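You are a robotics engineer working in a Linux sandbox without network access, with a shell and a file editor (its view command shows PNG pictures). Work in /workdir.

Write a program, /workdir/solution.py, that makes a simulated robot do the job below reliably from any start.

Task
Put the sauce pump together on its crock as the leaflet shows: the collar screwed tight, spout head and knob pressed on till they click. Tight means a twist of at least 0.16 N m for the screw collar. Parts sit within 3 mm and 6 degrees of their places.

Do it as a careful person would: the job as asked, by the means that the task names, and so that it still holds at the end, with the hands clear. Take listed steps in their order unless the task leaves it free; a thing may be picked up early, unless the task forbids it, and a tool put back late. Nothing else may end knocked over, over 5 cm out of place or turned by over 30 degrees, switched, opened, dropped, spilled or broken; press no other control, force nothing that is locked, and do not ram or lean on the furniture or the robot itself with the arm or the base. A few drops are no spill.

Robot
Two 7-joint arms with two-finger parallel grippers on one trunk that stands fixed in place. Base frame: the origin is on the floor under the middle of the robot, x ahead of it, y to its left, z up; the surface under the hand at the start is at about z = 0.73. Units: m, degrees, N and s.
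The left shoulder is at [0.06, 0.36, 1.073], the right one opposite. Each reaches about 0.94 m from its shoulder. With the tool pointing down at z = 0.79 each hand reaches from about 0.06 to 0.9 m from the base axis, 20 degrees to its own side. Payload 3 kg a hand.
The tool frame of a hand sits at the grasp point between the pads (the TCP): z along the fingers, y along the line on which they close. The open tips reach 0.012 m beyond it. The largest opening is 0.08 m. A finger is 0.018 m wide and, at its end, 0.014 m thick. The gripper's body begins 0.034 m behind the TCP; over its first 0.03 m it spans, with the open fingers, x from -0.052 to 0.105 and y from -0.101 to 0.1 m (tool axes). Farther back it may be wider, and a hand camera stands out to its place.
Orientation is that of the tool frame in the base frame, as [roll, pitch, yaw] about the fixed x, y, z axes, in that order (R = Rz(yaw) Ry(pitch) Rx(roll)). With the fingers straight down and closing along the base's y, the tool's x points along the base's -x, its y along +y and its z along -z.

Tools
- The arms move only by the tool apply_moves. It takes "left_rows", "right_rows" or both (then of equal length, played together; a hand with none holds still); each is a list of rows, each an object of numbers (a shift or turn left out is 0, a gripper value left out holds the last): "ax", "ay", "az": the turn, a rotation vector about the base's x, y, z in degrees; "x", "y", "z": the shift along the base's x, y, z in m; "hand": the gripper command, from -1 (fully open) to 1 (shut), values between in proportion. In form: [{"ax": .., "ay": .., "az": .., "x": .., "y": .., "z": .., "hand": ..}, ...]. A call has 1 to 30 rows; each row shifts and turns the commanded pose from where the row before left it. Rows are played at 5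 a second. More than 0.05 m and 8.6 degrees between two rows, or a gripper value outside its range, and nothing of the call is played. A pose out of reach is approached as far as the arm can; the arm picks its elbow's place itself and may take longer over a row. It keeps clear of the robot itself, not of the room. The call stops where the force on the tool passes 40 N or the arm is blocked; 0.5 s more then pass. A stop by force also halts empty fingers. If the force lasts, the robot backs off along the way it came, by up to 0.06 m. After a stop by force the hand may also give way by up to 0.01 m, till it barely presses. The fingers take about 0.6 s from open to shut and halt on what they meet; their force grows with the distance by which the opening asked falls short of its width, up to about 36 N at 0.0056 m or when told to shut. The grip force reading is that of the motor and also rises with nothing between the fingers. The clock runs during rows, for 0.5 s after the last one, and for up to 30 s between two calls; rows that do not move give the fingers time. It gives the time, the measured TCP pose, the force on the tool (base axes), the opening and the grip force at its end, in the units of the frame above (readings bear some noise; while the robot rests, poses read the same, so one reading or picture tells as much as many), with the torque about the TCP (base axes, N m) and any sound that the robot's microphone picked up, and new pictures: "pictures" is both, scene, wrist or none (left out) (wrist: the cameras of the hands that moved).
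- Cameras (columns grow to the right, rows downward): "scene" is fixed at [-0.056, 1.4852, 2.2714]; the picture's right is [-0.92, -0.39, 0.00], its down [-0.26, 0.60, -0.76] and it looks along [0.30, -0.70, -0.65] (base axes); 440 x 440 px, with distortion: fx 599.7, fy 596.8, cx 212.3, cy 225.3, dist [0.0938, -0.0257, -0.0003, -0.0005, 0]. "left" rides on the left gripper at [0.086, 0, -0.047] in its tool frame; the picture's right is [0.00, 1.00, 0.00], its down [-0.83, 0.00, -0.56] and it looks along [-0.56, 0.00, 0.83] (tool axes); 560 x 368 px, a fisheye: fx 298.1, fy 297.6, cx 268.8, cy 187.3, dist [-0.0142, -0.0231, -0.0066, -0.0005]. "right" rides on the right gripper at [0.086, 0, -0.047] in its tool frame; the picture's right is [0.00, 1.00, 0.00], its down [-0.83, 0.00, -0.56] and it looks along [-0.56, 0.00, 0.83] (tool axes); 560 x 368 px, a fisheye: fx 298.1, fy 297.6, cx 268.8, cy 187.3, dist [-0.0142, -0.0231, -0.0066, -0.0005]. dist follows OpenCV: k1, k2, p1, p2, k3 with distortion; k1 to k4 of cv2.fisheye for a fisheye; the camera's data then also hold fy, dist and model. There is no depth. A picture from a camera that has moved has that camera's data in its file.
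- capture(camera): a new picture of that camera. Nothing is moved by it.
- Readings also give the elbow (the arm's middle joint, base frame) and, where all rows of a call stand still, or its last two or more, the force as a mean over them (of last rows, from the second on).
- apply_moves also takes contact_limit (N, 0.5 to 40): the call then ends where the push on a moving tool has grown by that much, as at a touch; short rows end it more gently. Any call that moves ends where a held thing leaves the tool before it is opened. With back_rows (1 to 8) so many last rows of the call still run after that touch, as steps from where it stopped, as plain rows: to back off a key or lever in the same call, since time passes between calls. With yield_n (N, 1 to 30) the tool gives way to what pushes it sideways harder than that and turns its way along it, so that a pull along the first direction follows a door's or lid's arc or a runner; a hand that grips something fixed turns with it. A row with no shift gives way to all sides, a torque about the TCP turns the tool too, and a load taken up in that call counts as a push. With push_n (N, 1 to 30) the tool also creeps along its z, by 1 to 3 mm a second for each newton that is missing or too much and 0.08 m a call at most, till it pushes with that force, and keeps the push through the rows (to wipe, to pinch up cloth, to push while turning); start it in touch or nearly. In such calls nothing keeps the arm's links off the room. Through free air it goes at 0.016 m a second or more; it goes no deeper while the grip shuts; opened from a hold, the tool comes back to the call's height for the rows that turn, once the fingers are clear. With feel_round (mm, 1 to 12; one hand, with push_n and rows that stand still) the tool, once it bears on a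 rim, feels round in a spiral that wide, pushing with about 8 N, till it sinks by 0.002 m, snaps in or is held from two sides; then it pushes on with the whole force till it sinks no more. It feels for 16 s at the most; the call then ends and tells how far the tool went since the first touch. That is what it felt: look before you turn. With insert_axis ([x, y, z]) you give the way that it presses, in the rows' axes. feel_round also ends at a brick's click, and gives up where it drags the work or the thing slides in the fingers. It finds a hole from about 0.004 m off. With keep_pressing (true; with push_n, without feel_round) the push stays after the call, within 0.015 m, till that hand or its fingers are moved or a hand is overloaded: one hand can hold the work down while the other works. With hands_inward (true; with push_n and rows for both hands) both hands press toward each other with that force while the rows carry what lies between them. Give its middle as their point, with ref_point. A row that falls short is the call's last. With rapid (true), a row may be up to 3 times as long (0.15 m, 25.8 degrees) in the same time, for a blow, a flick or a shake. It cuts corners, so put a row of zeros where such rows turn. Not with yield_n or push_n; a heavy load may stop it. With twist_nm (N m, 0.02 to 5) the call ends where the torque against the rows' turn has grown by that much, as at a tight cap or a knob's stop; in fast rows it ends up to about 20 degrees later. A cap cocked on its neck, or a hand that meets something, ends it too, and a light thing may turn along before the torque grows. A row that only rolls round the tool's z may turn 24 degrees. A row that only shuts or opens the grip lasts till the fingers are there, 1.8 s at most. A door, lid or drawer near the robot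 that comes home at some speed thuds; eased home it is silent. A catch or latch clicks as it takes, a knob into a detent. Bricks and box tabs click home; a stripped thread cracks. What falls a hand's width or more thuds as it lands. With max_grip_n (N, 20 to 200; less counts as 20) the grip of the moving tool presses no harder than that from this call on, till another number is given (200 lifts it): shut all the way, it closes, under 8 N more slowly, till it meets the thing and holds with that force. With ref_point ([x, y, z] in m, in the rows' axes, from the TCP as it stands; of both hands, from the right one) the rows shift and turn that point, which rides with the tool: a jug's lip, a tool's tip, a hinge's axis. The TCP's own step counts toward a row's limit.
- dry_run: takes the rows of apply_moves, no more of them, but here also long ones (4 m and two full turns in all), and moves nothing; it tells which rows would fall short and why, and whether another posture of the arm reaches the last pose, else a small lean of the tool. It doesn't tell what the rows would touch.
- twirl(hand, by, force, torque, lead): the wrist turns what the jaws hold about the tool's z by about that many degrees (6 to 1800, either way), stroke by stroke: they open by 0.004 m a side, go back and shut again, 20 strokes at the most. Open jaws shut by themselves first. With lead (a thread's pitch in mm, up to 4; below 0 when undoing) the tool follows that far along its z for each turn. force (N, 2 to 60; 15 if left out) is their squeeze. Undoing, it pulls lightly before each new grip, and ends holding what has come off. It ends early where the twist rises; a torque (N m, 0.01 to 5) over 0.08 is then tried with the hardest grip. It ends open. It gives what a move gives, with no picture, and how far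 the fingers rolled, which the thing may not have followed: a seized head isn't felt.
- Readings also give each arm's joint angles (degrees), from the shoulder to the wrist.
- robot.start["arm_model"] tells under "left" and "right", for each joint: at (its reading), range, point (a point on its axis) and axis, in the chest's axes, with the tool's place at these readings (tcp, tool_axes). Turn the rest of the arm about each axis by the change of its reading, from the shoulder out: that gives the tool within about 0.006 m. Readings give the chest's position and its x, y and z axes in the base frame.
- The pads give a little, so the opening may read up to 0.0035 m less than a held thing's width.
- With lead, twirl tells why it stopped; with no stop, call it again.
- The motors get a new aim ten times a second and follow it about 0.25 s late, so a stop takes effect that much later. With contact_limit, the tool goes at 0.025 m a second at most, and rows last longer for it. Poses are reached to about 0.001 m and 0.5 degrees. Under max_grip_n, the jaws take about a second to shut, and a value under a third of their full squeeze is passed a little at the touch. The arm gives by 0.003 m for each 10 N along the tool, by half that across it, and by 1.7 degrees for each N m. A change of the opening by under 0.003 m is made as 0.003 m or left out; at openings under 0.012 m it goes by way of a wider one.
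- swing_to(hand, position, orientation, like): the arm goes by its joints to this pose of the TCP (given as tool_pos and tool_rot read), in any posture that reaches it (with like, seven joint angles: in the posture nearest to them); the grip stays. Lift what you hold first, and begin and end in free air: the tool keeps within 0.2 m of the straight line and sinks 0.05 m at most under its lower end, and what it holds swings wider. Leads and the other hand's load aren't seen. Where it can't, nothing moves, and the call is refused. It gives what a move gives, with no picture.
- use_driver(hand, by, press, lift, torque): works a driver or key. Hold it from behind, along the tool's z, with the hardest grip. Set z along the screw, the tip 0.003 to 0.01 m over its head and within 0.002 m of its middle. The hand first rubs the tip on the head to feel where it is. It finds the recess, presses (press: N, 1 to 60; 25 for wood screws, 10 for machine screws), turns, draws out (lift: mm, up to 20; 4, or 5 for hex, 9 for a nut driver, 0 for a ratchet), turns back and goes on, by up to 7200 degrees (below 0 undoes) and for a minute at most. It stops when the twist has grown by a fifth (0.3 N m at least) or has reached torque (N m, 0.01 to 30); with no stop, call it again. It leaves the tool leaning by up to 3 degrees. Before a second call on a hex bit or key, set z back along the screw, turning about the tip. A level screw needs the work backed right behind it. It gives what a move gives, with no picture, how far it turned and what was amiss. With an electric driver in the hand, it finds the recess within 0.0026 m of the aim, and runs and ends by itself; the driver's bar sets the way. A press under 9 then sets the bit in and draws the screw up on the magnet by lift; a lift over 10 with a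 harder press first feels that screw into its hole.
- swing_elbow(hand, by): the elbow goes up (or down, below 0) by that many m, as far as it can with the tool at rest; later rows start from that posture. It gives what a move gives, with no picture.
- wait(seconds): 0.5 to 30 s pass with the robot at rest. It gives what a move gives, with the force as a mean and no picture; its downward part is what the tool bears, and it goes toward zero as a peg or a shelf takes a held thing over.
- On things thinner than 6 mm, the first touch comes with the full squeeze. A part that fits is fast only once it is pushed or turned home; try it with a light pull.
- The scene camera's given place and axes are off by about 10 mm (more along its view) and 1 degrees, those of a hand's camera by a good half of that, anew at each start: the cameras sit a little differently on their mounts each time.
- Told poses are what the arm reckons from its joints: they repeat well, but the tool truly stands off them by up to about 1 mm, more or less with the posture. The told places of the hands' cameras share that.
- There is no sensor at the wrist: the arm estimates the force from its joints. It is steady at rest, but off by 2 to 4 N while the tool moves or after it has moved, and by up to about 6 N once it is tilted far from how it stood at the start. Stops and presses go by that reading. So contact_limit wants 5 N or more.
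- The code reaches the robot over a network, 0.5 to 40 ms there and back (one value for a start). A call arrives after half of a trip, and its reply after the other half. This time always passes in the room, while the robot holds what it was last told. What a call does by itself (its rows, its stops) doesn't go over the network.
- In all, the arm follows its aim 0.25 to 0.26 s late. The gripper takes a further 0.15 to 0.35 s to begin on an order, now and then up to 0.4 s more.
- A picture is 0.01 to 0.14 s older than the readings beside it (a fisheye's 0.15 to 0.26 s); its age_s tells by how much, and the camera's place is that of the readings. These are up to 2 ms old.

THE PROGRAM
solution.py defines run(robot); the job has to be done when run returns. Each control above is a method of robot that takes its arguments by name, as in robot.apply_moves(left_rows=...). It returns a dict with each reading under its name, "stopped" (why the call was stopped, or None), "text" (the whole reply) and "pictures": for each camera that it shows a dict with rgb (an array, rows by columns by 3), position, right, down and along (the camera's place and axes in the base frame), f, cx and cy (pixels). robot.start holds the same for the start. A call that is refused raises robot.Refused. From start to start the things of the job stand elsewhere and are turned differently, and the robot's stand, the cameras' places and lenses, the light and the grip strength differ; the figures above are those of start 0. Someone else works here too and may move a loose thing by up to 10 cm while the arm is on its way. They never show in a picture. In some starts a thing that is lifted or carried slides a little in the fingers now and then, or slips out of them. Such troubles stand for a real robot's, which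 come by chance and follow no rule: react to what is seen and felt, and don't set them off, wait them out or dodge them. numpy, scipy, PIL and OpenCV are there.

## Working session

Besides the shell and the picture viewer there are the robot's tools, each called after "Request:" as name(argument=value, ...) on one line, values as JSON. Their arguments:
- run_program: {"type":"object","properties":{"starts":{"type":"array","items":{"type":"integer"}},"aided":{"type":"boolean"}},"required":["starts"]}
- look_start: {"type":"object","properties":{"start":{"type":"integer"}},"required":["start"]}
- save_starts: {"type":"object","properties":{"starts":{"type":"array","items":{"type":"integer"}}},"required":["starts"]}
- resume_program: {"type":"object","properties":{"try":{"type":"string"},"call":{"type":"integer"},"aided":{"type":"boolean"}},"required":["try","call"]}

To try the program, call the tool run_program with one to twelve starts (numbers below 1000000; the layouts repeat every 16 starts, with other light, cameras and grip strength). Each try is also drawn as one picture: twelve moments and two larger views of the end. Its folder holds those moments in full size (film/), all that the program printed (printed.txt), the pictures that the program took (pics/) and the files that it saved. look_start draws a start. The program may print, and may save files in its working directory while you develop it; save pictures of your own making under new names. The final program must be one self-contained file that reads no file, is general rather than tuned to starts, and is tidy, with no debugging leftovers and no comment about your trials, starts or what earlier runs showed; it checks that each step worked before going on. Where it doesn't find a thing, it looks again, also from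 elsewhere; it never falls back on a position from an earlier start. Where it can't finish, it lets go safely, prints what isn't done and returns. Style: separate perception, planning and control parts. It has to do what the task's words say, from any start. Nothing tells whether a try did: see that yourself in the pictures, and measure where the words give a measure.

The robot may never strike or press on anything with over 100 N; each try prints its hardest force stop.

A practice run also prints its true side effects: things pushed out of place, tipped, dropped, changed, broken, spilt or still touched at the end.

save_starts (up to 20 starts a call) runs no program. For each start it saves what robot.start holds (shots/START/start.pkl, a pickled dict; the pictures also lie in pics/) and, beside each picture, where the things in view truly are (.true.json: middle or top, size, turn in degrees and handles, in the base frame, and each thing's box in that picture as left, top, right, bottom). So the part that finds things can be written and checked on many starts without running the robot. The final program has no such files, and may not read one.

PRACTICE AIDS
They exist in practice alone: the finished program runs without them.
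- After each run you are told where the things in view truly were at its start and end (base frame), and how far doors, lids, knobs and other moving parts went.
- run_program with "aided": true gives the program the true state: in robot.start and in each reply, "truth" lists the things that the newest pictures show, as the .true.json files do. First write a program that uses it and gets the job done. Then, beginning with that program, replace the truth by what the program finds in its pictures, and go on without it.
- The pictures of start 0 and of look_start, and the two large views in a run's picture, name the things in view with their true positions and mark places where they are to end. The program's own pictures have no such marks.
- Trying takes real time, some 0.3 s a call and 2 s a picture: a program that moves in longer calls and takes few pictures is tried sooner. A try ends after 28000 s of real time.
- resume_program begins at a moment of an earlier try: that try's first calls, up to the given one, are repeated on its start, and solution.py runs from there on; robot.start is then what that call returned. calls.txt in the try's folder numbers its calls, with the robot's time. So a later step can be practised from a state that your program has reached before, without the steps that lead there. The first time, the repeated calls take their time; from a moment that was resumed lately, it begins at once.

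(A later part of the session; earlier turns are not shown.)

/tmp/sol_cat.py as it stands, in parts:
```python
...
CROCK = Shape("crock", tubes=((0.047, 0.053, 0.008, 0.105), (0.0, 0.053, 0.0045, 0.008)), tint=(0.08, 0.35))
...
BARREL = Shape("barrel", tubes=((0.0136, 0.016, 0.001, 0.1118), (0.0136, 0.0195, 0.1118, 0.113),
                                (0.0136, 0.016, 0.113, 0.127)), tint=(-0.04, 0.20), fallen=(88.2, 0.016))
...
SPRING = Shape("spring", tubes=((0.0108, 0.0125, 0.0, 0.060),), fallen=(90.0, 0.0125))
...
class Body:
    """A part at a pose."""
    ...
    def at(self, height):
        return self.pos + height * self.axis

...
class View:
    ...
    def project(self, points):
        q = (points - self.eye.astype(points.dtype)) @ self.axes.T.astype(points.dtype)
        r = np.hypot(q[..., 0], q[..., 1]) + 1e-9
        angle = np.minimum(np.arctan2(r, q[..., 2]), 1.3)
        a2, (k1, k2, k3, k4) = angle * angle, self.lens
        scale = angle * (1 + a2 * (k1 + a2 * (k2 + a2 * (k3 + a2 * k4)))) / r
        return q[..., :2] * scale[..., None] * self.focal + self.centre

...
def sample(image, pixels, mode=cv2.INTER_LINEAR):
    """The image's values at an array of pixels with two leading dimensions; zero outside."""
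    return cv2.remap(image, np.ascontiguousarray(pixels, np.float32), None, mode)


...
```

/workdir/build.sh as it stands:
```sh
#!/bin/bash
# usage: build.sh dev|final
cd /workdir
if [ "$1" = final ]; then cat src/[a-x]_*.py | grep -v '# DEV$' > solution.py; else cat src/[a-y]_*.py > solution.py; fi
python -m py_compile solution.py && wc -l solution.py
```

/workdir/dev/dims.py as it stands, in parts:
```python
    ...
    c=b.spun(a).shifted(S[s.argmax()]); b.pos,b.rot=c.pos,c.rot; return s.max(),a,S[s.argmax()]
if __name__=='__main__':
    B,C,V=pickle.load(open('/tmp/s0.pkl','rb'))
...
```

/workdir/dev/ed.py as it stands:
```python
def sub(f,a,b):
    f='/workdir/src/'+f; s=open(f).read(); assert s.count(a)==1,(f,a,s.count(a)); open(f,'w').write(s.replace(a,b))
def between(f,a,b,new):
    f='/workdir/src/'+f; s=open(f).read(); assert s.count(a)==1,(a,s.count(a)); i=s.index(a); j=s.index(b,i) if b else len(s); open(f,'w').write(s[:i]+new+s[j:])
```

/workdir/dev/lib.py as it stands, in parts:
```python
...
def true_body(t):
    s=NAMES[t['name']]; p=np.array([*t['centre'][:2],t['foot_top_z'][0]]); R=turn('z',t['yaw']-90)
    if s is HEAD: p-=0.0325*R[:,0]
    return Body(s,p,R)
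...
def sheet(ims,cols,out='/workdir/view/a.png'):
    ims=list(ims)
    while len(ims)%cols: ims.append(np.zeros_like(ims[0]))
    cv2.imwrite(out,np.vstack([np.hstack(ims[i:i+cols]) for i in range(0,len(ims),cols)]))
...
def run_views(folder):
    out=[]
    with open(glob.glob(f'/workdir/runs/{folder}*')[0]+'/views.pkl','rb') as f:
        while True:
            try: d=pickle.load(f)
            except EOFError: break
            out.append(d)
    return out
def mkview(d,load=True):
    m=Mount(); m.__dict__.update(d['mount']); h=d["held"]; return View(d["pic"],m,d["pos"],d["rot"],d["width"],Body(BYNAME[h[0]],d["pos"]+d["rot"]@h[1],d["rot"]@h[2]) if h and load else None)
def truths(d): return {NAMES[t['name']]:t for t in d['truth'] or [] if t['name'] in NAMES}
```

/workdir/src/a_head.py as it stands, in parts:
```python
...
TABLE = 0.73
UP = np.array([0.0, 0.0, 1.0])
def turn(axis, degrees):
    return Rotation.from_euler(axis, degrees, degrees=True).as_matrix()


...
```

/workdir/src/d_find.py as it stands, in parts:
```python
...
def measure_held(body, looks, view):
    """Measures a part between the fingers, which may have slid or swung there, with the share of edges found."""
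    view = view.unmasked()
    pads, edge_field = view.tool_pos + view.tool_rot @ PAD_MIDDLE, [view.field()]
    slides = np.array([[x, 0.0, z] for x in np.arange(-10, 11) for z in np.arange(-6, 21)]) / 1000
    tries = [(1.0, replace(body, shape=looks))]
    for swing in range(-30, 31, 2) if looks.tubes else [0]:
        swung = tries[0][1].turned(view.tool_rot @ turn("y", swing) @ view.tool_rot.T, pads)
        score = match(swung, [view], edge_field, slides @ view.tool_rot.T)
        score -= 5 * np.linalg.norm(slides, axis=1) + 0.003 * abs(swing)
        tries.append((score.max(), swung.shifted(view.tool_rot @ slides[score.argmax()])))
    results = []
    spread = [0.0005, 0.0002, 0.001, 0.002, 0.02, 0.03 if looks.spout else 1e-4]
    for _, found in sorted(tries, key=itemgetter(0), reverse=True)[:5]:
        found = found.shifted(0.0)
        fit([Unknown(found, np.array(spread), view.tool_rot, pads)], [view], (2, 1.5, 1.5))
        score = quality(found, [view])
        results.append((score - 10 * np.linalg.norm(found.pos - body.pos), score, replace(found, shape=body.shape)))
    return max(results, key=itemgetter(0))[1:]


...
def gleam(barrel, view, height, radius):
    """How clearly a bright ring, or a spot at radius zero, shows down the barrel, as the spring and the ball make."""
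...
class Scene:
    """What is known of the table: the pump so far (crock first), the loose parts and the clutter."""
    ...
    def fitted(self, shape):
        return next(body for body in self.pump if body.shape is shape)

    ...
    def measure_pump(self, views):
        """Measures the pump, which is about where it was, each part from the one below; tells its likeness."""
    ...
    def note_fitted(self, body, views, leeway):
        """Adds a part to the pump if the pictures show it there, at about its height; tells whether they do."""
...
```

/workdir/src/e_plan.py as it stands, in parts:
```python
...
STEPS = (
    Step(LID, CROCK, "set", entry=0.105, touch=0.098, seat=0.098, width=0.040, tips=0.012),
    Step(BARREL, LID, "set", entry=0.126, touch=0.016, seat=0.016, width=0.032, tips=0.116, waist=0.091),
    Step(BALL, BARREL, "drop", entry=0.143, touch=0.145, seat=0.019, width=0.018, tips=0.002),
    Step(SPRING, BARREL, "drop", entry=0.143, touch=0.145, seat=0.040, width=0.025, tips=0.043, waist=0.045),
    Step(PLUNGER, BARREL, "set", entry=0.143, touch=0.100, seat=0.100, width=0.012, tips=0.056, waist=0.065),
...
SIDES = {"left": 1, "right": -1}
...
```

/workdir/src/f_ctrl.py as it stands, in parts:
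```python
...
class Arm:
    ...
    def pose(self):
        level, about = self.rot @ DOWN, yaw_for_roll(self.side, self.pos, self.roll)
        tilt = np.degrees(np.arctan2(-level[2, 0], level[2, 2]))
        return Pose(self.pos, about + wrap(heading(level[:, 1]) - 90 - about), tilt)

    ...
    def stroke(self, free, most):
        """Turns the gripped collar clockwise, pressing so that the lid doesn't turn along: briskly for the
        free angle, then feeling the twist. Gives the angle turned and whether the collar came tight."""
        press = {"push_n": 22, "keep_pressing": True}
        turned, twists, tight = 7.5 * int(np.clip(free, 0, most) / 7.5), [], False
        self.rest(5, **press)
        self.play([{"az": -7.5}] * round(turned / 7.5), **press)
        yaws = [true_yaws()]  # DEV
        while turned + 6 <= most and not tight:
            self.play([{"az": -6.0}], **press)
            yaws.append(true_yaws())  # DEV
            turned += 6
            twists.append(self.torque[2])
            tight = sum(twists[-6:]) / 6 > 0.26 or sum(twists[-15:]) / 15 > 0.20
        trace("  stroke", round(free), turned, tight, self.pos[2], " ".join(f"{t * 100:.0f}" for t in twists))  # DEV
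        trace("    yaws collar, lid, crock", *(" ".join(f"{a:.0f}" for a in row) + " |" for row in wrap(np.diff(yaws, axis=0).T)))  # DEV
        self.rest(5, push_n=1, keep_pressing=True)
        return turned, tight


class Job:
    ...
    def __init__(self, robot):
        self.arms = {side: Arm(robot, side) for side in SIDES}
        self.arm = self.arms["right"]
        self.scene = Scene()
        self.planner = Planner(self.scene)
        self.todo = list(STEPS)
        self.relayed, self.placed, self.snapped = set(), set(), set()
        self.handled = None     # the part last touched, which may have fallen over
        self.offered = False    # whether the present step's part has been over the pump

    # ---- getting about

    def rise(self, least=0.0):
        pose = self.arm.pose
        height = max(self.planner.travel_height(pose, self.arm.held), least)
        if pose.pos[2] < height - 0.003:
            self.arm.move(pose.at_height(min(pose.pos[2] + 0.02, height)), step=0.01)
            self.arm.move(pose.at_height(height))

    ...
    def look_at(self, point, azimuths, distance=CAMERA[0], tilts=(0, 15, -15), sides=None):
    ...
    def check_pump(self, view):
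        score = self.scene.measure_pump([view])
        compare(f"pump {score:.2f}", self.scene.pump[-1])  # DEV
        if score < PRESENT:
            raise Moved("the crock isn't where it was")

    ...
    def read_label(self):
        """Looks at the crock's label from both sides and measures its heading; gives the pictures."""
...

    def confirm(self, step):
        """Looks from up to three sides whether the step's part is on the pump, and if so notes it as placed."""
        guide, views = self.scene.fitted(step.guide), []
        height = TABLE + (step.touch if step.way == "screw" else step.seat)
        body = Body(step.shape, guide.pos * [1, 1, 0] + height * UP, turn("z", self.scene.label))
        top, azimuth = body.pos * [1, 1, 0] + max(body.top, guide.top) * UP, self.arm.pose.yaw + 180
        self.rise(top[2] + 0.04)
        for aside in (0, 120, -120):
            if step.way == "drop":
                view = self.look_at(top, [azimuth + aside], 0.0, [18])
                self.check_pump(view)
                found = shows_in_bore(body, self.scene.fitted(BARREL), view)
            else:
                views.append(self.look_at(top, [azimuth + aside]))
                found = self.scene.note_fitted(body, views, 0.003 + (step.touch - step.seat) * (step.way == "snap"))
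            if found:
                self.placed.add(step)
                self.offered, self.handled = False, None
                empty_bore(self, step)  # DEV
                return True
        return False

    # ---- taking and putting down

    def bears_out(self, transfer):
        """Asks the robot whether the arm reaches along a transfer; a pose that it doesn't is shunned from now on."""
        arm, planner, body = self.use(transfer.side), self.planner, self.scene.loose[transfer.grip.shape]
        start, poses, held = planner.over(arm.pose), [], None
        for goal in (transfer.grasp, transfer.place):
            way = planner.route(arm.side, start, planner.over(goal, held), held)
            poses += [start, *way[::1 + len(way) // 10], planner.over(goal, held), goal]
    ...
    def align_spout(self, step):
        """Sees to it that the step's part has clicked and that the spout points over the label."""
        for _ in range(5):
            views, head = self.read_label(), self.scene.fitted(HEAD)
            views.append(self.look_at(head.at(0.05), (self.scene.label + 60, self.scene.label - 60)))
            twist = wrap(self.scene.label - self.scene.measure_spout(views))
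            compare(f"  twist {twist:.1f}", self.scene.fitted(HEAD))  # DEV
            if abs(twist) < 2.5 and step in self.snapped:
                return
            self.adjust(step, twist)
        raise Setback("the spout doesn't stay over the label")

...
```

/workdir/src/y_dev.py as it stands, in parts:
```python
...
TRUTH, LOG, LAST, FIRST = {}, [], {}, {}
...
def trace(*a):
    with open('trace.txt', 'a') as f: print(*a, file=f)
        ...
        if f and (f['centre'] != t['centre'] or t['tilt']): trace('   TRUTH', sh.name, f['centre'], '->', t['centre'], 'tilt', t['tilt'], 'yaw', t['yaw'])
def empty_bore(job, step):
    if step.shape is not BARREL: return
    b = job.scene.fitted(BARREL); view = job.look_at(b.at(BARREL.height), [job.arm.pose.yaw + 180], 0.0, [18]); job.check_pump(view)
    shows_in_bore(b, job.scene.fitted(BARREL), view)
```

```bash
cd /workdir; grep -v "rest 0\|both\|pump 0\|survey\|cands" runs/021_start1/trace.txt | cut -c1-230
```

```text
   >> call 29 t=None every row is in reach
   >> call 30 t=None every row is in reach
TAKE lid left -43 0 4 None
  grip 0.0388 [0.4 0.  0.2]
     held 0.74 d [-0.  -0.1  0.1] swing 0.1 nominal lid err [ 0.1 -1.   0.7]  TILT 1 #44
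     held 0.68 d [ 0.  -0.  -0.1] swing -0.1 nominal lid err [ 0.3 -1.   0.1]  #46
  aim [ 0.  -0.3 12. ]
  short 0.1 [-0.3 -0.2  2. ] False
     at lid err [ 0.4 -0.5  0.1]  #49
     seated 0.57 dz 0.2 lid err [-0.5 -1.4  0. ]  #54
   >> call 55 t=None every row is in reach
   >> call 56 t=None every row is in reach
TAKE barrel left -58 0 0 None
  grip 0.0308 [ 0.1 -0.2  0.2]
     held 0.78 d [ 0.3 -0.1 -0.3] swing -0.1 nominal barrel err [-0.1 -1.3 -0.3]  #70
     held 0.78 d [-0.1 -0.4 -0.2] swing -0.1 nominal barrel err [ 0.1 -0.6  0. ]  #72
  aim [ 1.00e-01 -3.00e-01  1.15e+02]
  short -0.1 [ 0.1 -0.4  5.7] False
     at barrel err [ 0.5 -1.3 -0.1]  #76
     seated 0.68 dz -0.2 barrel err [-0. -1.  0.]  #81
  bore barrel ball 0.206 spring 0.005
   >> call 84 t=None every row is in reach
   >> call 85 t=None every row is in reach
TAKE ball left -180 0 11 None
  grip 0.0163 [-0.6 -0.6 -0.2]
     held 0.44 d [-0.2  0.3  0.1] swing 1.3 nominal ball err [-0.1 -0.9  0.5]  TILT 1 #99
     held 0.47 d [ 0.2  0.2 -0.1] swing 0.5 nominal ball err [ 0.6 -1.5 -0.1]  TILT 1 #101
  aim [-0.2  0.1  1.6]
  short -0.0 [-0.6 -1.1  0.5] False
     at ball err [-0.2 -1.   0.2]  TILT 1 #104
   >> call 105 t=196.0 heard: thud
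  bore ball ball 0.172 spring 0.009
   >> call 110 t=None every row is in reach
   >> call 111 t=None every row is in reach
TAKE spring left -78 0 0 None
  grip 0.0243 [ 0.3 -0.  -0. ]
     held 0.66 d [0.2 0.5 0.4] swing 0.0 nominal spring err [ 0.2 -1.6  0.3]  #125
     held 0.66 d [0.  0.2 0.2] swing -0.0 nominal spring err [ 0.6 -1.1 -0.4]  #127
  aim [-0.2 -0.1 43.2]
  short -0.0 [ 1.1 -0.4  0.2] False
     at spring err [ 0.2 -0.8  0. ]  #131
  bore spring ball 0.076 spring 0.023
   >> call 137 t=None every row is in reach
   >> call 138 t=None every row is in reach
TAKE knob left -18 -5 24 [ 0.72 -0.04  0.73]
  grip 0.0384 [ 0.8 -0.3  0.5]
     held 0.64 d [-0.1  0.2  0.4] swing 0.1 nominal knob err [-0.4 -0.2  0.7]  TILT 1 #152
   >> call 158 t=None every row is in reach
   >> call 159 t=None every row is in reach
TAKE plunger left -21 0 1 None
  grip 0.0112 [-0.4 -0.4 -0.4]
     held 0.73 d [ 0.1 -0.3 -0.1] swing -0.1 nominal plunge err [ 0.1 -0.9  0.8]  #173
     held 0.68 d [-0.4 -0.2 -0.1] swing -0.3 nominal plunge err [-0.3 -0.4  0.9]  TILT 1 #175
  aim [-0.5 -0.1 47.7]
  short 0.5 [-0.5 -0.9  7.6] False
     at plunge err [-0.5 -1.1  0.5]  #179
     seated 0.56 dz 0.2 plunge err [-0.9 -0.8  0. ]  #184
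   >> call 185 t=None every row is in reach
   >> call 186 t=None every row is in reach
TAKE collar left -53 0 0 None
  grip 0.0498 [-0.3  0.1 -0.1]
     held 0.59 d [-0.2 -0.2 -0.2] swing -0.0 nominal collar err [ 0.5 -0.   0.3]  #200
     held 0.62 d [ 0.1 -0.2  0.1] swing -0.1 nominal collar err [ 0.1 -1.2  0.7]  #202
  aim [ 0.2  0.4 71.8]
  short 0.2 [-1.8  0.3  4.5] False
     at collar err [-0.4 -0.5  0.2]  #206
     seated 0.74 dz -0.4 collar err [-0.9 -1.   0. ]  #211
     collar 0.75 reckoned 9.0 seen 8.8 collar err [-0.7 -1.3  0. ]  #213
  stroke 1044 240.0 False 0.8838 
    yaws collar, lid, crock  |  |  |
     collar 0.73 reckoned 7.0 seen 6.5 collar err [-0.2 -0.6  0. ]  #229
  stroke 804 240.0 False 0.884 
    yaws collar, lid, crock  |  |  |
     collar 0.71 reckoned 5.0 seen 4.6 collar err [-0.8 -0.7  0. ]  #244
  stroke 564 240.0 False 0.8838 
    yaws collar, lid, crock  |  |  |
     collar 0.72 reckoned 3.0 seen 2.4 collar err [-1.  -0.4  0. ]  #259
  stroke 324 240.0 False 0.8841 
    yaws collar, lid, crock  |  |  |
     collar 0.70 reckoned 1.0 seen 0.4 collar err [-0.9 -0.9  0. ]  #274
  stroke 84 124.5 True 0.8857 4 15 23 40 21 40 42
    yaws collar, lid, crock -6 -6 -6 -5 -6 -6 -6 | 0 0 0 0 0 -1 -1 | 0 0 0 0 0 -1 0 |
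     collar 0.73 reckoned -0.0 seen -0.5 collar err [-1.1 -0.8  0. ]  #294
  label -25.0 0.74 -25.0
  label -25.5 0.66 -25.0
   >> call 299 t=None every row is in reach
   >> call 300 t=None every row is in reach
TAKE spout head left -188 30 72 [0.6  0.06 0.73]
  grip 0.0086 [0.5 0.2 0.7]
     held 0.56 d [-0.3 -0.3  0.3] swing 0.2 nominal spout  err [-0.8 -1.3  1.4] spin -0.8 TILT 1 #314
   >> call 320 t=None every row is in reach
   >> call 321 t=None every row is in reach
TAKE spout head left 45 0 5 None
  grip 0.0333 [-0.9 -0.3  0.2]
     held 0.59 d [-0.2 -0.3 -0.2] swing 0.2 nominal spout  err [-0.1 -0.1  0.4] spin 0.9 #336
     held 0.49 d [-1.9 -0.2  0.4] swing 1.5 nominal spout  err [ 0.2 -0.4  1. ] spin 0.4 #338
     ADOPTED spout  err [-1.   0.5  0.6] spin 0.2 #338
  aim [-0.1  0.8 12.1]
  short 1.9 [ 1.1 -0.8 -0.6] True
     at spout  err [-1.1  0.4 -0.1] spin 0.2 TILT 1 #341
   >> call 353 t=613.0 heard: snap
  snap ['heard: snap'] 0.012 0.0072 0.0109 [ 1.1 -0.8 -0.6] [-1.5 -0.1 10.6]
     seated 0.61 dz 0.2 spout  err [ 0.  -1.1 -0. ] spin -0.2 TILT 2 #359
  label -25.0 0.61 -25.0
  label -25.5 1.25 -25.0
     twist 3.4 spout  err [ 0.1  0.  -0. ] spin -2.9 TILT 2 #371
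ADJUST spout head left Pose(pos=array([0.69593438, 0.14925905, 0.923     ]), yaw=np.float64(-49.33457162751347), tilt=0) 3.419237570099483
  grip 0.0331 [-0.4 -0.3 -0.8]
  label -25.0 0.63 -25.0
  label -25.5 1.27 -25.0
     twist -0.5 spout  err [-0.4  0.4 -0. ] spin -2.0 TILT 1 #391
   >> call 392 t=None every row is in reach
   >> call 393 t=None every row is in reach
TAKE knob left -62 0 3 None
  grip 0.0391 [0.6 0.1 0.5]
     held 0.67 d [-0.2 -0.2 -0.2] swing -0.0 nominal knob err [ 0.4 -0.5 -0.3]  #407
     held 0.68 d [-0.2  0.  -0.1] swing -0.1 nominal knob err [-0.1 -0.8  0.1]  #409
  aim [-0.7 -0.2 12.7]
  short 0.3 [-1.  -0.7  5. ] False
     at knob err [ 0.6 -1.3  0.3]  #412
   >> call 420 t=730.8 heard: snap
  snap ['heard: snap'] 0.008 0.0014 0.0053 [-1.  -0.7  5. ] [-1.7 -0.4 17.2]
     seated 0.82 dz 0.1 knob err [-0.1 -0.6 -0. ]  #426
  label -25.0 0.54 -25.0
  label -25.0 0.83 -25.0
     twist -0.6 spout  err [ 0.5 -0.3 -0. ] spin -1.4 #433
```

```bash
cd /workdir; grep  "bore\|stroke\|yaws\|collar [01]\|twist\|label\|seated\|snap\|SETB\|MOVED\|ADOPT\|UNRE" runs/021_start2/trace.txt | cut -c1-330
```

```text
     seated 0.62 dz 0.3 lid err [ 0.3 -1.2  0. ]  #54
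     seated 0.78 dz 0.4 barrel err [-0.1 -0.5  0. ]  #87
  bore barrel ball 0.967 spring 0.015
  bore ball ball 0.744 spring 0.028
  bore spring ball 0.679 spring 0.294
     seated 0.54 dz 0.0 plunge err [-0.1 -1.   0. ]  #181
     seated 0.70 dz -0.3 collar err [ 0.5 -0.1  0. ]  #208
     collar 0.74 reckoned 9.0 seen 8.5 collar err [ 0.3 -0.6  0. ]  #210
  stroke 1044 240.0 False 0.8837 
    yaws collar, lid, crock  |  |  |
     collar 0.72 reckoned 7.0 seen 6.4 collar err [-0.2 -0.6  0. ]  #226
  stroke 804 240.0 False 0.884 
    yaws collar, lid, crock  |  |  |
     collar 0.74 reckoned 5.0 seen 4.1 collar err [ 0.1 -0.6  0. ]  #241
  stroke 564 240.0 False 0.8839 
    yaws collar, lid, crock  |  |  |
     collar 0.72 reckoned 3.0 seen 2.1 collar err [0.3 0.  0. ]  #256
  stroke 324 240.0 False 0.8838 
    yaws collar, lid, crock  |  |  |
     collar 0.72 reckoned 1.0 seen 0.1 collar err [ 0.3 -0.5  0. ]  #271
  stroke 84 142.5 True 0.8861 -8 0 -4 6 13 17 34 55 11 32
    yaws collar, lid, crock -6 -6 -6 -6 -6 -6 -6 -5 -6 -6 | 0 0 0 0 -1 0 0 -3 -6 -6 | 0 0 0 0 0 0 0 -3 -5 -1 |
     collar 0.71 reckoned -0.0 seen -0.4 collar err [ 0.2 -0.5  0. ]  #294
  label 37.5 0.81 38.0
  label 37.5 1.0 38.0
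     ADOPTED spout  err [0.3 0.1 1. ] spin -0.2 #325
   >> call 337 t=583.1 heard: snap
  snap ['heard: snap'] 0.009 0.0057 0.0104 [-0.7 -1.7  5.7] [-1.5 -1.1 11.1]
     seated 0.70 dz -0.0 spout  err [ 1.  -0.3 -0. ] spin -0.2 #344
  label 37.5 0.67 38.0
  label 37.5 0.91 38.0
     twist -1.1 spout  err [ 0.6 -0.4 -0. ] spin 0.6 #350
   >> call 381 t=649.9 heard: snap
  snap ['heard: snap'] 0.01 0.0013 0.0049 [-0.9  0.4  4.1] [-3.1  1.6 18.3]
     seated 0.79 dz -0.0 knob err [ 0.9 -0.8 -0. ]  #387
  label 37.5 0.61 38.0
  label 37.5 0.8 38.0
     twist 0.9 spout  err [-0.1 -1.1 -0. ] spin -1.4 #393
```

```bash
cd /workdir/dev; cat > t25.py <<'EOF'
from lib import *
def bores(runs):
    for run in runs:
        for d in run_views(run)[12:]:
            T=truths(d)
            if d['held'] or abs(d['rot'][2,2]+np.cos(np.radians(18)))>0.01 or CROCK not in T: continue
            c=true_body(T[CROCK]); v=mkview(d)
            if np.hypot(*(c.pos-v.eye)[:2])>0.015: continue
            yield run,d,T,c,v
if __name__=='__main__':
    ims=[]
    for run,d,T,c,v in bores(sys.argv[1:]):
        p=v.project(c.pos+.1*UP); x,y=p.astype(int); raw=np.asarray(d['pic']['rgb'])[...,::-1]
        im=cv2.resize(raw[y-45:y+45,x-45:x+45],None,fx=4,fy=4,interpolation=cv2.INTER_CUBIC)
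        cv2.putText(im,f"{run[4:]} #{d['call']}",(3,14),0,.5,(0,0,255),1); ims.append(im); print(run,d['call'],v.eye-c.pos)
    sheet(ims,3)
EOF
rm -f ../view/a.png; python t25.py 021_start1 021_start2
```

```text
021_start1 83 [-0.00035948 -0.00950633  0.250974  ]
021_start1 109 [-2.18344316e-04 -9.40141625e-03  2.51050845e-01]
021_start1 136 [-0.00033542 -0.00950093  0.25064619]
021_start2 89 [-0.00055316  0.00378565  0.24804888]
021_start2 118 [ 0.00313987 -0.00244692  0.25738811]
021_start2 151 [ 0.00425516 -0.00262982  0.25708878]
```

View /workdir/view/a.png

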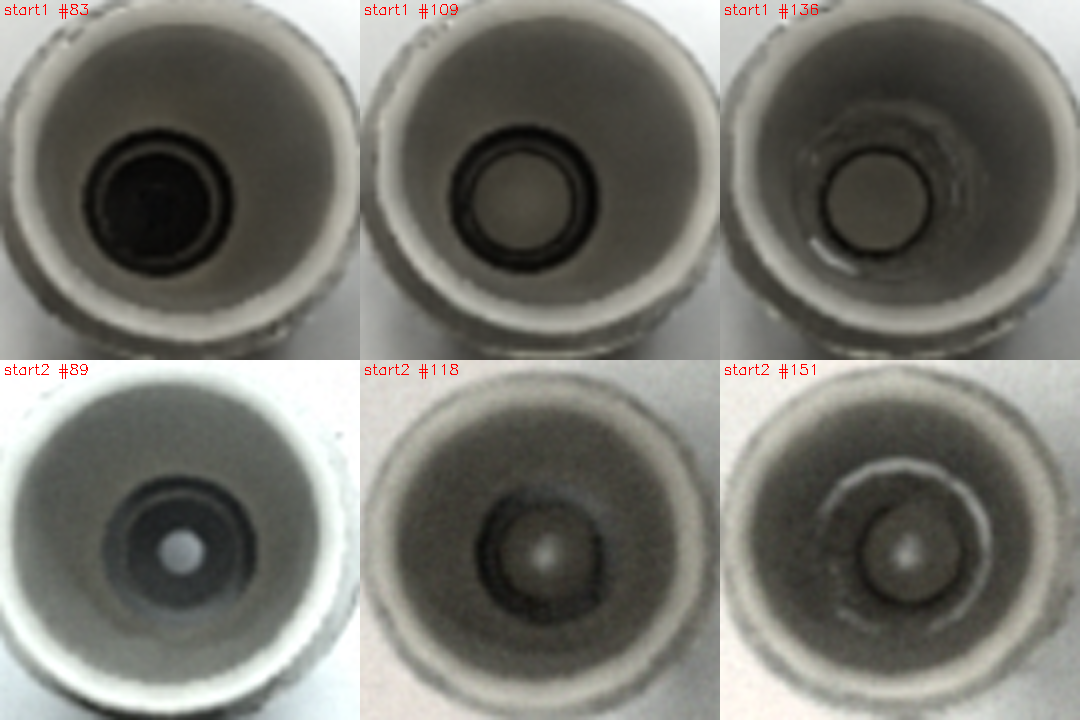

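```bash
cd /workdir/dev; cat > t26.py <<'EOF'
from t25 import *
np.set_printoptions(linewidth=250,precision=2,suppress=True)
for run,d,T,c,v in bores(sys.argv[1:]):
    S=Scene(); S.pump=[c]+[Body(s.shape,c.pos+s.seat*UP) for s in STEPS[:2]]
    s0=S.measure_pump([v]); b=S.pump[-1]
    on=[s.shape.name for s in STEPS[2:4] if s.shape in T and np.hypot(*(true_body(T[s.shape]).pos-c.pos)[:2])<0.005]
    ang=np.linspace(0,2*np.pi,48,endpoint=False); radii=np.arange(0,0.024,0.001)
    sp=radii[:,None,None]*np.stack([np.cos(ang),np.sin(ang),0*ang],1); light=np.log(v.rgb.mean(2)+8); best=None
    for sh in itertools.product(np.linspace(-.003,.003,13),np.linspace(-.003,.003,13),[0]):
        p=np.median(sample(light,v.project(b.at(0.007)+sh+sp)),1); m=np.abs(np.diff(p[6:17])).sum()
        if best is None or m>best[0]: best=(m,sh,p)
    p=best[2]; print(run[4:],d['call'],len(on),(np.array(best[1][:2])*1e3).round(1),' '.join(f'{x*100:4.0f}' for x in p-p[18:22].mean()))
EOF
python t26.py 018_start0 018_start1 018_start6 021_start1 021_start2; grep -c . t21.py; cat t21.py | head -20
```

```text
start0 108 1 [3.  2.5]  -17  -19  -22  -26  -31  -36  -40  -36  -31  -33  -37  -40  -27  -13   -6   -6   -9   -7   -6   -2    2    6   10   13
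start0 135 2 [-1.  0.]   38   31   15   -4  -20  -29  -33  -35  -38  -47  -53  -49  -42  -36  -22    2   34   16    4    2   -5   -2    2    7
start1 105 1 [0.5 0. ]   30   26   18    8   -1   -8  -12  -16  -22  -43  -72  -75  -82  -84  -39   -7   -1   -2   -3   -1    0    3    5    7
start1 132 2 [0. 0.]   -4   -6  -10  -14  -18  -20  -21  -21  -24  -44  -74  -52  -32  -28  -27  -26  -19  -16  -13   -6    2   17    5   -3
start6 143 1 [-1.5  0.5]   29   27   18    2  -15  -25  -30  -34  -37  -44  -57  -63  -52  -29   -9   -4   -4   -3   -3   -2    1    4    8   16
start6 173 2 [0.5 0. ]   28   24   16    5   -8  -13  -14  -14  -16  -27  -53  -41  -36  -27  -16   -4   23   17    5   -1   -3   -0    3    7
start1 83 0 [0. 0.] -133 -135 -132 -130 -126 -130 -133 -138 -141 -126  -84  -63  -88 -103  -58   -9    7    6    3    1   -1   -2   -0    2
start1 109 1 [-0.5  0. ]    5    5    4    1   -2   -4   -7  -10  -16  -40  -69  -77  -98 -114  -58   -6    5    3    1   -1   -1    1    1    3
start1 136 2 [0. 0.]   -2   -1   -1   -2   -1    0    1    2   -3  -27  -60  -49  -22  -14   -7   -6   -5   -1    1    2   -0   -3   -1    3
start2 89 0 [ 0.5 -2. ]   34   31   24    8  -26  -57  -67  -70  -64  -51  -45  -49  -39  -27   -9   -2    1    0   -1   -0   -1    2    4    6
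start2 118 1 [ 0.  -0.5]   57   53   40   24    7   -3  -10  -15  -28  -41  -52  -44  -43  -32  -13   -2    1   -0   -2   -1   -0    3    5    8
start2 151 2 [-0.5 -0.5]   58   53   39   17   -1   -8  -10  -11  -19  -42  -58  -47  -34  -24  -13   -4    9    4    3    4   -0   -7   -6   -0
12
from lib import *
import re
ims=[]
for run in sys.argv[1:]:
    calls=[int(l.split()[-1]) for l in open(glob.glob(f'/workdir/runs/{run}')[0]+'/trace.txt') if 'bore view' in l]
    for d in run_views(run):
        if d['call'] not in calls: continue
        T=truths(d); v=mkview(d); c=true_body(T[CROCK])
        u=v.project(c.pos+.143*UP).astype(int); print(run,d['call'],d['pos'],u,(v.eye-c.pos).round(4))
        im=np.clip(cv2.copyMakeBorder(np.asarray(d['pic']['rgb'],'f4'),60,60,60,60,0)[u[1]:u[1]+120,u[0]:u[0]+120],0,255)
        ims.append(cv2.resize((255*(im/255)**.7).astype('u1')[...,::-1],None,fx=3,fy=3,interpolation=cv2.INTER_CUBIC))
sheet(ims[::2]+ims[1::2],len(ims)//2)
```

```bash
cd /workdir/dev; rm -f ../view/a.png; python t25.py 018_start0 018_start1 018_start6
```

```text
018_start0 108 [0.00538885 0.00438117 0.26381178]
018_start0 135 [0.0051687  0.00431797 0.26480859]
018_start1 105 [-0.00843234 -0.00623104  0.24985155]
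018_start1 132 [-0.00794543 -0.00630562  0.24994025]
018_start6 143 [-1.50062780e-04 -5.09821038e-04  2.59658190e-01]
018_start6 173 [-0.00061309  0.00202078  0.25998901]
```

View /workdir/view/a.png

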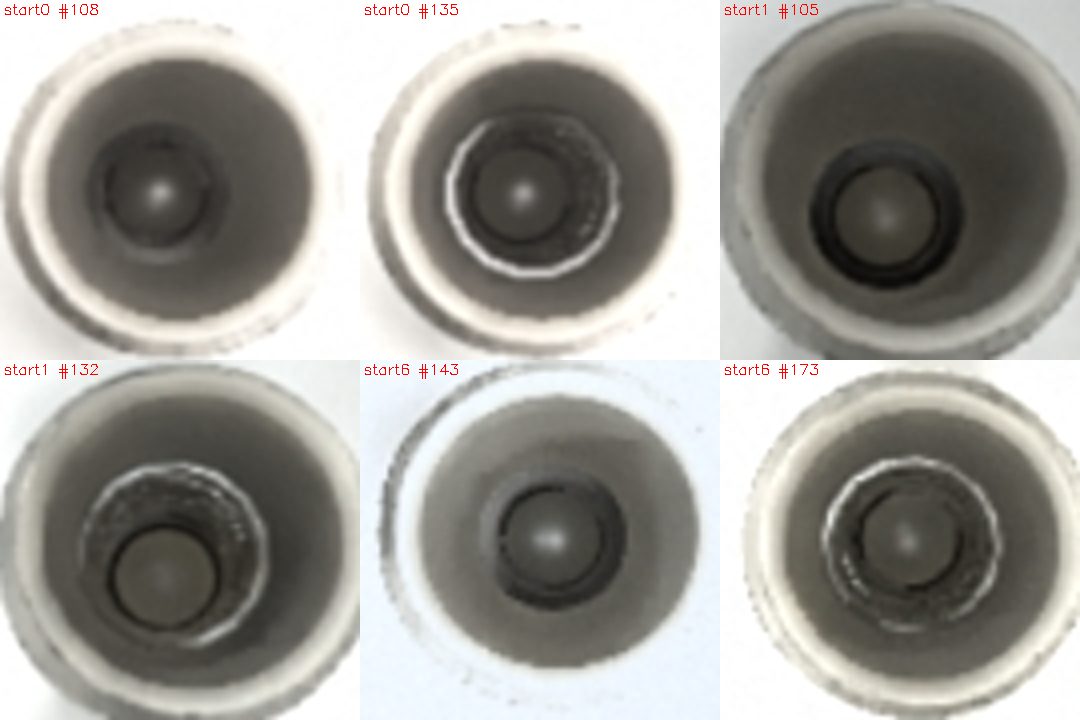

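```bash
cd /workdir/dev; python - <<'EOF'
from ed import *
between('d_find.py','def gleam(','class Clutter:','''def bore_picture(barrel, view):
    """The brightness down the barrel, on a grid of half millimetres at its floor."""
    steps = np.arange(-40, 41) * 0.0005
    grid = barrel.at(0.012) + np.stack(np.meshgrid(steps, steps, 0.0), -1)[:, :, 0]
    return sample(np.log(view.rgb.mean(2) + 8), view.project(grid))


def bore_change(before, after, slack=6):
    """How much two such pictures differ where they are laid best onto each other."""
    size = len(before) - 2 * slack
    inside = np.hypot(*(np.indices((size, size)) - size // 2)) < size / 2
    middle = before[slack:-slack, slack:-slack]
    return min(np.std((after[i:i + size, j:j + size] - middle)[inside]) for i, j in np.ndindex(2 * slack + 1, 2 * slack + 1))


''')
EOF
cat > t26.py <<'EOF'
from t25 import *
for r in sys.argv[1:]:
  last=None
  for run,d,T,c,v in bores([r]):
    S=Scene(); S.pump=[c]+[Body(s.shape,c.pos+s.seat*UP) for s in STEPS[:2]]
    s0=S.measure_pump([v]); b=S.pump[-1]
    on=[s.shape.name for s in STEPS[2:4] if s.shape in T and np.hypot(*(true_body(T[s.shape]).pos-c.pos)[:2])<0.005]
    p=bore_picture(b,v)
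    if last: print(run,last[0],'->',d['call'],last[2],len(on),d['arm'],round(bore_change(last[1],p),3))
    last=(d['call'],p,len(on))
EOF
python t26.py 018_start0 018_start1 018_start6 021_start1 021_start2
```

```text
018_start0 108 -> 135 1 2 right 0.244
018_start1 105 -> 132 1 2 left 0.303
018_start6 143 -> 173 1 2 left 0.199
021_start1 83 -> 109 0 1 left 0.551
021_start1 109 -> 136 1 2 left 0.324
021_start2 89 -> 118 0 1 right 0.193
021_start2 118 -> 151 1 2 right 0.178
```

```bash
cd /workdir/dev; python - <<'EOF'
from ed import *
sub('f_ctrl.py','sum(twists[-6:]) / 6 > 0.26 or sum(twists[-15:]) / 15 > 0.20','sum(twists[-8:]) / 8 > 0.26 or sum(twists[-16:]) / 16 > 0.20')
between('f_ctrl.py','    def confirm(self, step):','    # ---- taking and putting down','''    def peer(self):
        """A picture straight down the barrel, taken from the same place each time."""
        barrel = self.scene.fitted(BARREL)
        sides = sorted(SIDES, key=lambda side: -SIDES[side] * barrel.pos[1])
        view = self.look_at(barrel.at(BARREL.height), range(0, 360, 45), 0.0, [18], sides)
        self.check_pump(view)
        return bore_picture(self.scene.fitted(BARREL), view)

    def shows_in_bore(self):
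        """Tells whether the inside of the barrel looks otherwise than before a part was dropped in."""
        change = bore_change(self.bore, self.peer())
        trace("  bore change", round(change, 3))  # DEV
        return change > 0.09

    def shows_on_pump(self, step):
        """Looks from up to three sides whether the step's part sits on the pump, and if so adds it to the scene."""
        height = TABLE + (step.touch if step.way == "screw" else step.seat)
        body = Body(step.shape, self.scene.fitted(step.guide).pos * [1, 1, 0] + height * UP, turn("z", self.scene.label))
        top, azimuth, views = body.at(step.shape.height), self.arm.pose.yaw + 180, []
        self.rise(top[2] + 0.04)
        for aside in (0, 120, -120):
            views.append(self.look_at(top, [azimuth + aside]))
            if self.scene.note_fitted(body, views, 0.003 + (step.touch - step.seat) * (step.way == "snap")):
                return True
        return False

    def confirm(self, step):
        """Tells whether the step's part has come to its place, and notes that."""
        if self.shows_in_bore() if step.way == "drop" else self.shows_on_pump(step):
            self.placed.add(step)
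            self.offered, self.handled = False, None
        return step in self.placed

''')
sub('f_ctrl.py','''                    self.read_label()
                self.snapped.discard(step)''','''                    self.read_label()
                if step.way == "drop":
                    old = self.bore; import_old = old is not None and step.shape is SPRING  # DEV
                    self.bore = self.peer()
                    if step.shape is SPRING: trace("  bore same", round(bore_change(LASTBORE[-2], self.bore), 3))  # DEV
                self.snapped.discard(step)''')
sub('f_ctrl.py','''                    old = self.bore; import_old = old is not None and step.shape is SPRING  # DEV
''','')
sub('f_ctrl.py','''        return bore_picture(self.scene.fitted(BARREL), view)
''','''        LASTBORE.append(bore_picture(self.scene.fitted(BARREL), view))  # DEV
        return bore_picture(self.scene.fitted(BARREL), view)
''')
sub('f_ctrl.py','''        self.offered = False    # whether the present step's part has been over the pump
''','''        self.offered = False    # whether the present step's part has been over the pump
        self.bore = None        # the inside of the barrel before a part is dropped in
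''')
between('y_dev.py','def empty_bore(',None,'LASTBORE = []\n')
EOF
cat t23.py
```

```text
from lib import *
s=open('/workdir/src/d_find.py').read(); a=s.index('def measure_held'); b=s.index('def find_label')
exec(s[a:b].replace('return max(results, key=lambda result: result[0])[1:]','return results'),mod.__dict__); mh=mod.measure_held
for run in sys.argv[1:]:
  D=run_views(run); cur=None
  for d in D:
    if not d['held']: cur=None; continue
    v=mkview(d); sh=BYNAME[d['held'][0]]; T=truths(d)
    if cur!=sh:
        cur=sh; H=Body(sh,*d['held'][1:]); b=Body(sh,d['pos']+d['rot']@H.pos,d['rot']@H.rot); L=portrait(b,v); n=0
        t0=(true_body(T[sh]).pos-b.pos)@d['rot']
        continue
    b=Body(sh,d['pos']+d['rot']@H.pos,d['rot']@H.rot)
    R=mh(b,L,v); t=(true_body(T[sh]).pos-b.pos)@d['rot']-t0 if sh in T else np.zeros(3)
    f=lambda r:f"{r[1]:.2f} {((r[2].pos-b.pos)@d['rot']*1e3)[[0,2]].round(1)} {upright_tilt(in_tool(r[2],d['pos'],d['rot']))-upright_tilt(H):.1f}"
    print(run[4:],d['call'],sh.name[:5],len(L.marks[0]),'true',(t*1e3)[[0,2]].round(1),'nom',f(R[0]),'best',f(max(R[1:],key=lambda r:r[0])),flush=True)
```

```bash
cd /workdir/dev; sed -i "s/return max(results, key=lambda result: result\[0\])\[1:\]/return max(results, key=itemgetter(0))[1:]/; s/def find_label/def find_label/" t23.py; python t23.py 021_start1 021_start2 018_start0 018_start6 2>&1 | grep "spout\|Err\|line"
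```

```text
start1 314 spout 416 true [-0.2  1. ] nom 0.56 [-0.3  0.3] 0.2 best 0.56 [-0.3  0.3] 0.2
start1 336 spout 536 true [0.5 0.4] nom 0.59 [-0.2 -0.2] 0.2 best 0.59 [-0.3 -0.4] 0.6
start1 338 spout 536 true [0.1 1. ] nom 0.48 [-0.4  0.2] 0.0 best 0.49 [-1.9  0.4] 1.5
start2 317 spout 693 true [-1.1  1.1] nom 0.72 [-0.2  0. ] 0.2 best 0.72 [-0.2  0. ] 0.2
start2 319 spout 693 true [-0.3  0.1] nom 0.71 [-0.6  0.1] 0.5 best 0.70 [-0.9  0.2] 0.8
start2 325 spout 693 true [-0.2  0.3] nom 0.73 [-0.3  0.2] 0.4 best 0.73 [-0.3  0.2] 0.4
start0 385 spout 719 true [0.5 0.4] nom 0.73 [ 0.  -0.2] 0.1 best 0.73 [-0.1 -0.2] 0.2
start0 387 spout 719 true [ 1.1 -0.5] nom 0.76 [-0.2 -0.1] -0.1 best 0.76 [-0.3 -0.1] 0.1
start6 187 spout 433 true [0.8 0.1] nom 0.47 [0.6 0.1] -0.5 best 0.49 [ 0.4 -0.4] 1.1
start6 403 spout 529 true [0.2 0. ] nom 0.67 [-0.3  0.1] -0.1 best 0.67 [-0.3  0.1] -0.1
start6 405 spout 529 true [-0.1  0.3] nom 0.49 [ 0.5 -0.4] -0.6 best 0.67 [-0.8  0. ] -0.0
```

```bash
cd /workdir; cd dev; python - <<'EOF'
from ed import *
sub('d_find.py','''        results.append((score - 10 * np.linalg.norm(found.pos - body.pos), score, replace(found, shape=body.shape)))''','''        doubt = min(30 * np.linalg.norm(found.pos - body.pos), 0.08)
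        results.append((score - doubt, score, replace(found, shape=body.shape)))''')
EOF
cd ..; grep -n "" runs/021_start2/trace.txt | sed -n '/TAKE spout/,/seated/p' | cut -c1-200
```

```text
141:TAKE spout head right 64 -13 19 None
142:   rest 0.63 spout  err [0.  0.2 0.8] spin -0.6 #305
143:   rest 0.52 spout  err [0.6 0.6 0.6] spin -1.1 #308
144:     both spout  err [0.3 0.3 0.8] spin -1.1 #308
145:  grip 0.0331 [-0.3 -0.  -0.5]
146:     held 0.72 d [-0.2  0.1 -0.1] swing 0.1 nominal spout  err [-0.9  0.3  1.5] spin -1.3 #317
147:   pump 0.76 collar err [-0.1  0.3  0. ]  #317
148:     held 0.71 d [-0.6  0.5  0. ] swing 0.3 nominal spout  err [ 0.1 -0.1  0.7] spin -0.7 #319
149:   pump 0.74 collar err [0.7 0.5 0. ]  #319
150:  aim [-0.8 -0.5 12.5]
151:  short 7.7 [-0.2  0.5  0.5] True
152:     at spout  err [0.5 0.4 0.7] spin -0.4 #322
153:     held 0.73 d [-0.3  0.2  0.1] swing 0.4 nominal spout  err [ 0.2 -0.1  1. ] spin -0.5 #325
154:     ADOPTED spout  err [0.3 0.1 1. ] spin -0.2 #325
155:   pump 0.74 collar err [0.2 0.4 0. ]  #325
156:  aim [ 0.2  0.6 12.4]
157:  short 1.4 [-0.7 -1.7  5.7] False
158:     at spout  err [0.3 0.3 1.4] spin -0.2 TILT 1 #328
159:   >> call 337 t=583.1 heard: snap
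160:  snap ['heard: snap'] 0.009 0.0057 0.0104 [-0.7 -1.7  5.7] [-1.5 -1.1 11.1]
161:     seated 0.70 dz -0.0 spout  err [ 1.  -0.3 -0. ] spin -0.2 #344
```

```bash
cd /workdir; ./build.sh dev; cat > dev/brief.sh <<'EOF'
#!/bin/bash
# short report of runs
for d in "$@"; do echo "== $d"; grep -h "bore\|stroke.*[0-9] [0-9-]* [0-9-]*$\|True 0\|twist\|seated\|snap \|SETB\|MOVED\|ADOPT\|UNRE\|SLIP\|ADJUST\|TRUTH\|short.*True\|TAKE.*\[\|Trace\|stopped\|thud\|crack" $d/trace.txt | grep -v "seated 0.[5-9]. dz -\?0" | cut -c1-${W:-170}; done
EOF
chmod +x dev/brief.sh
```

```text
1891 solution.py
```

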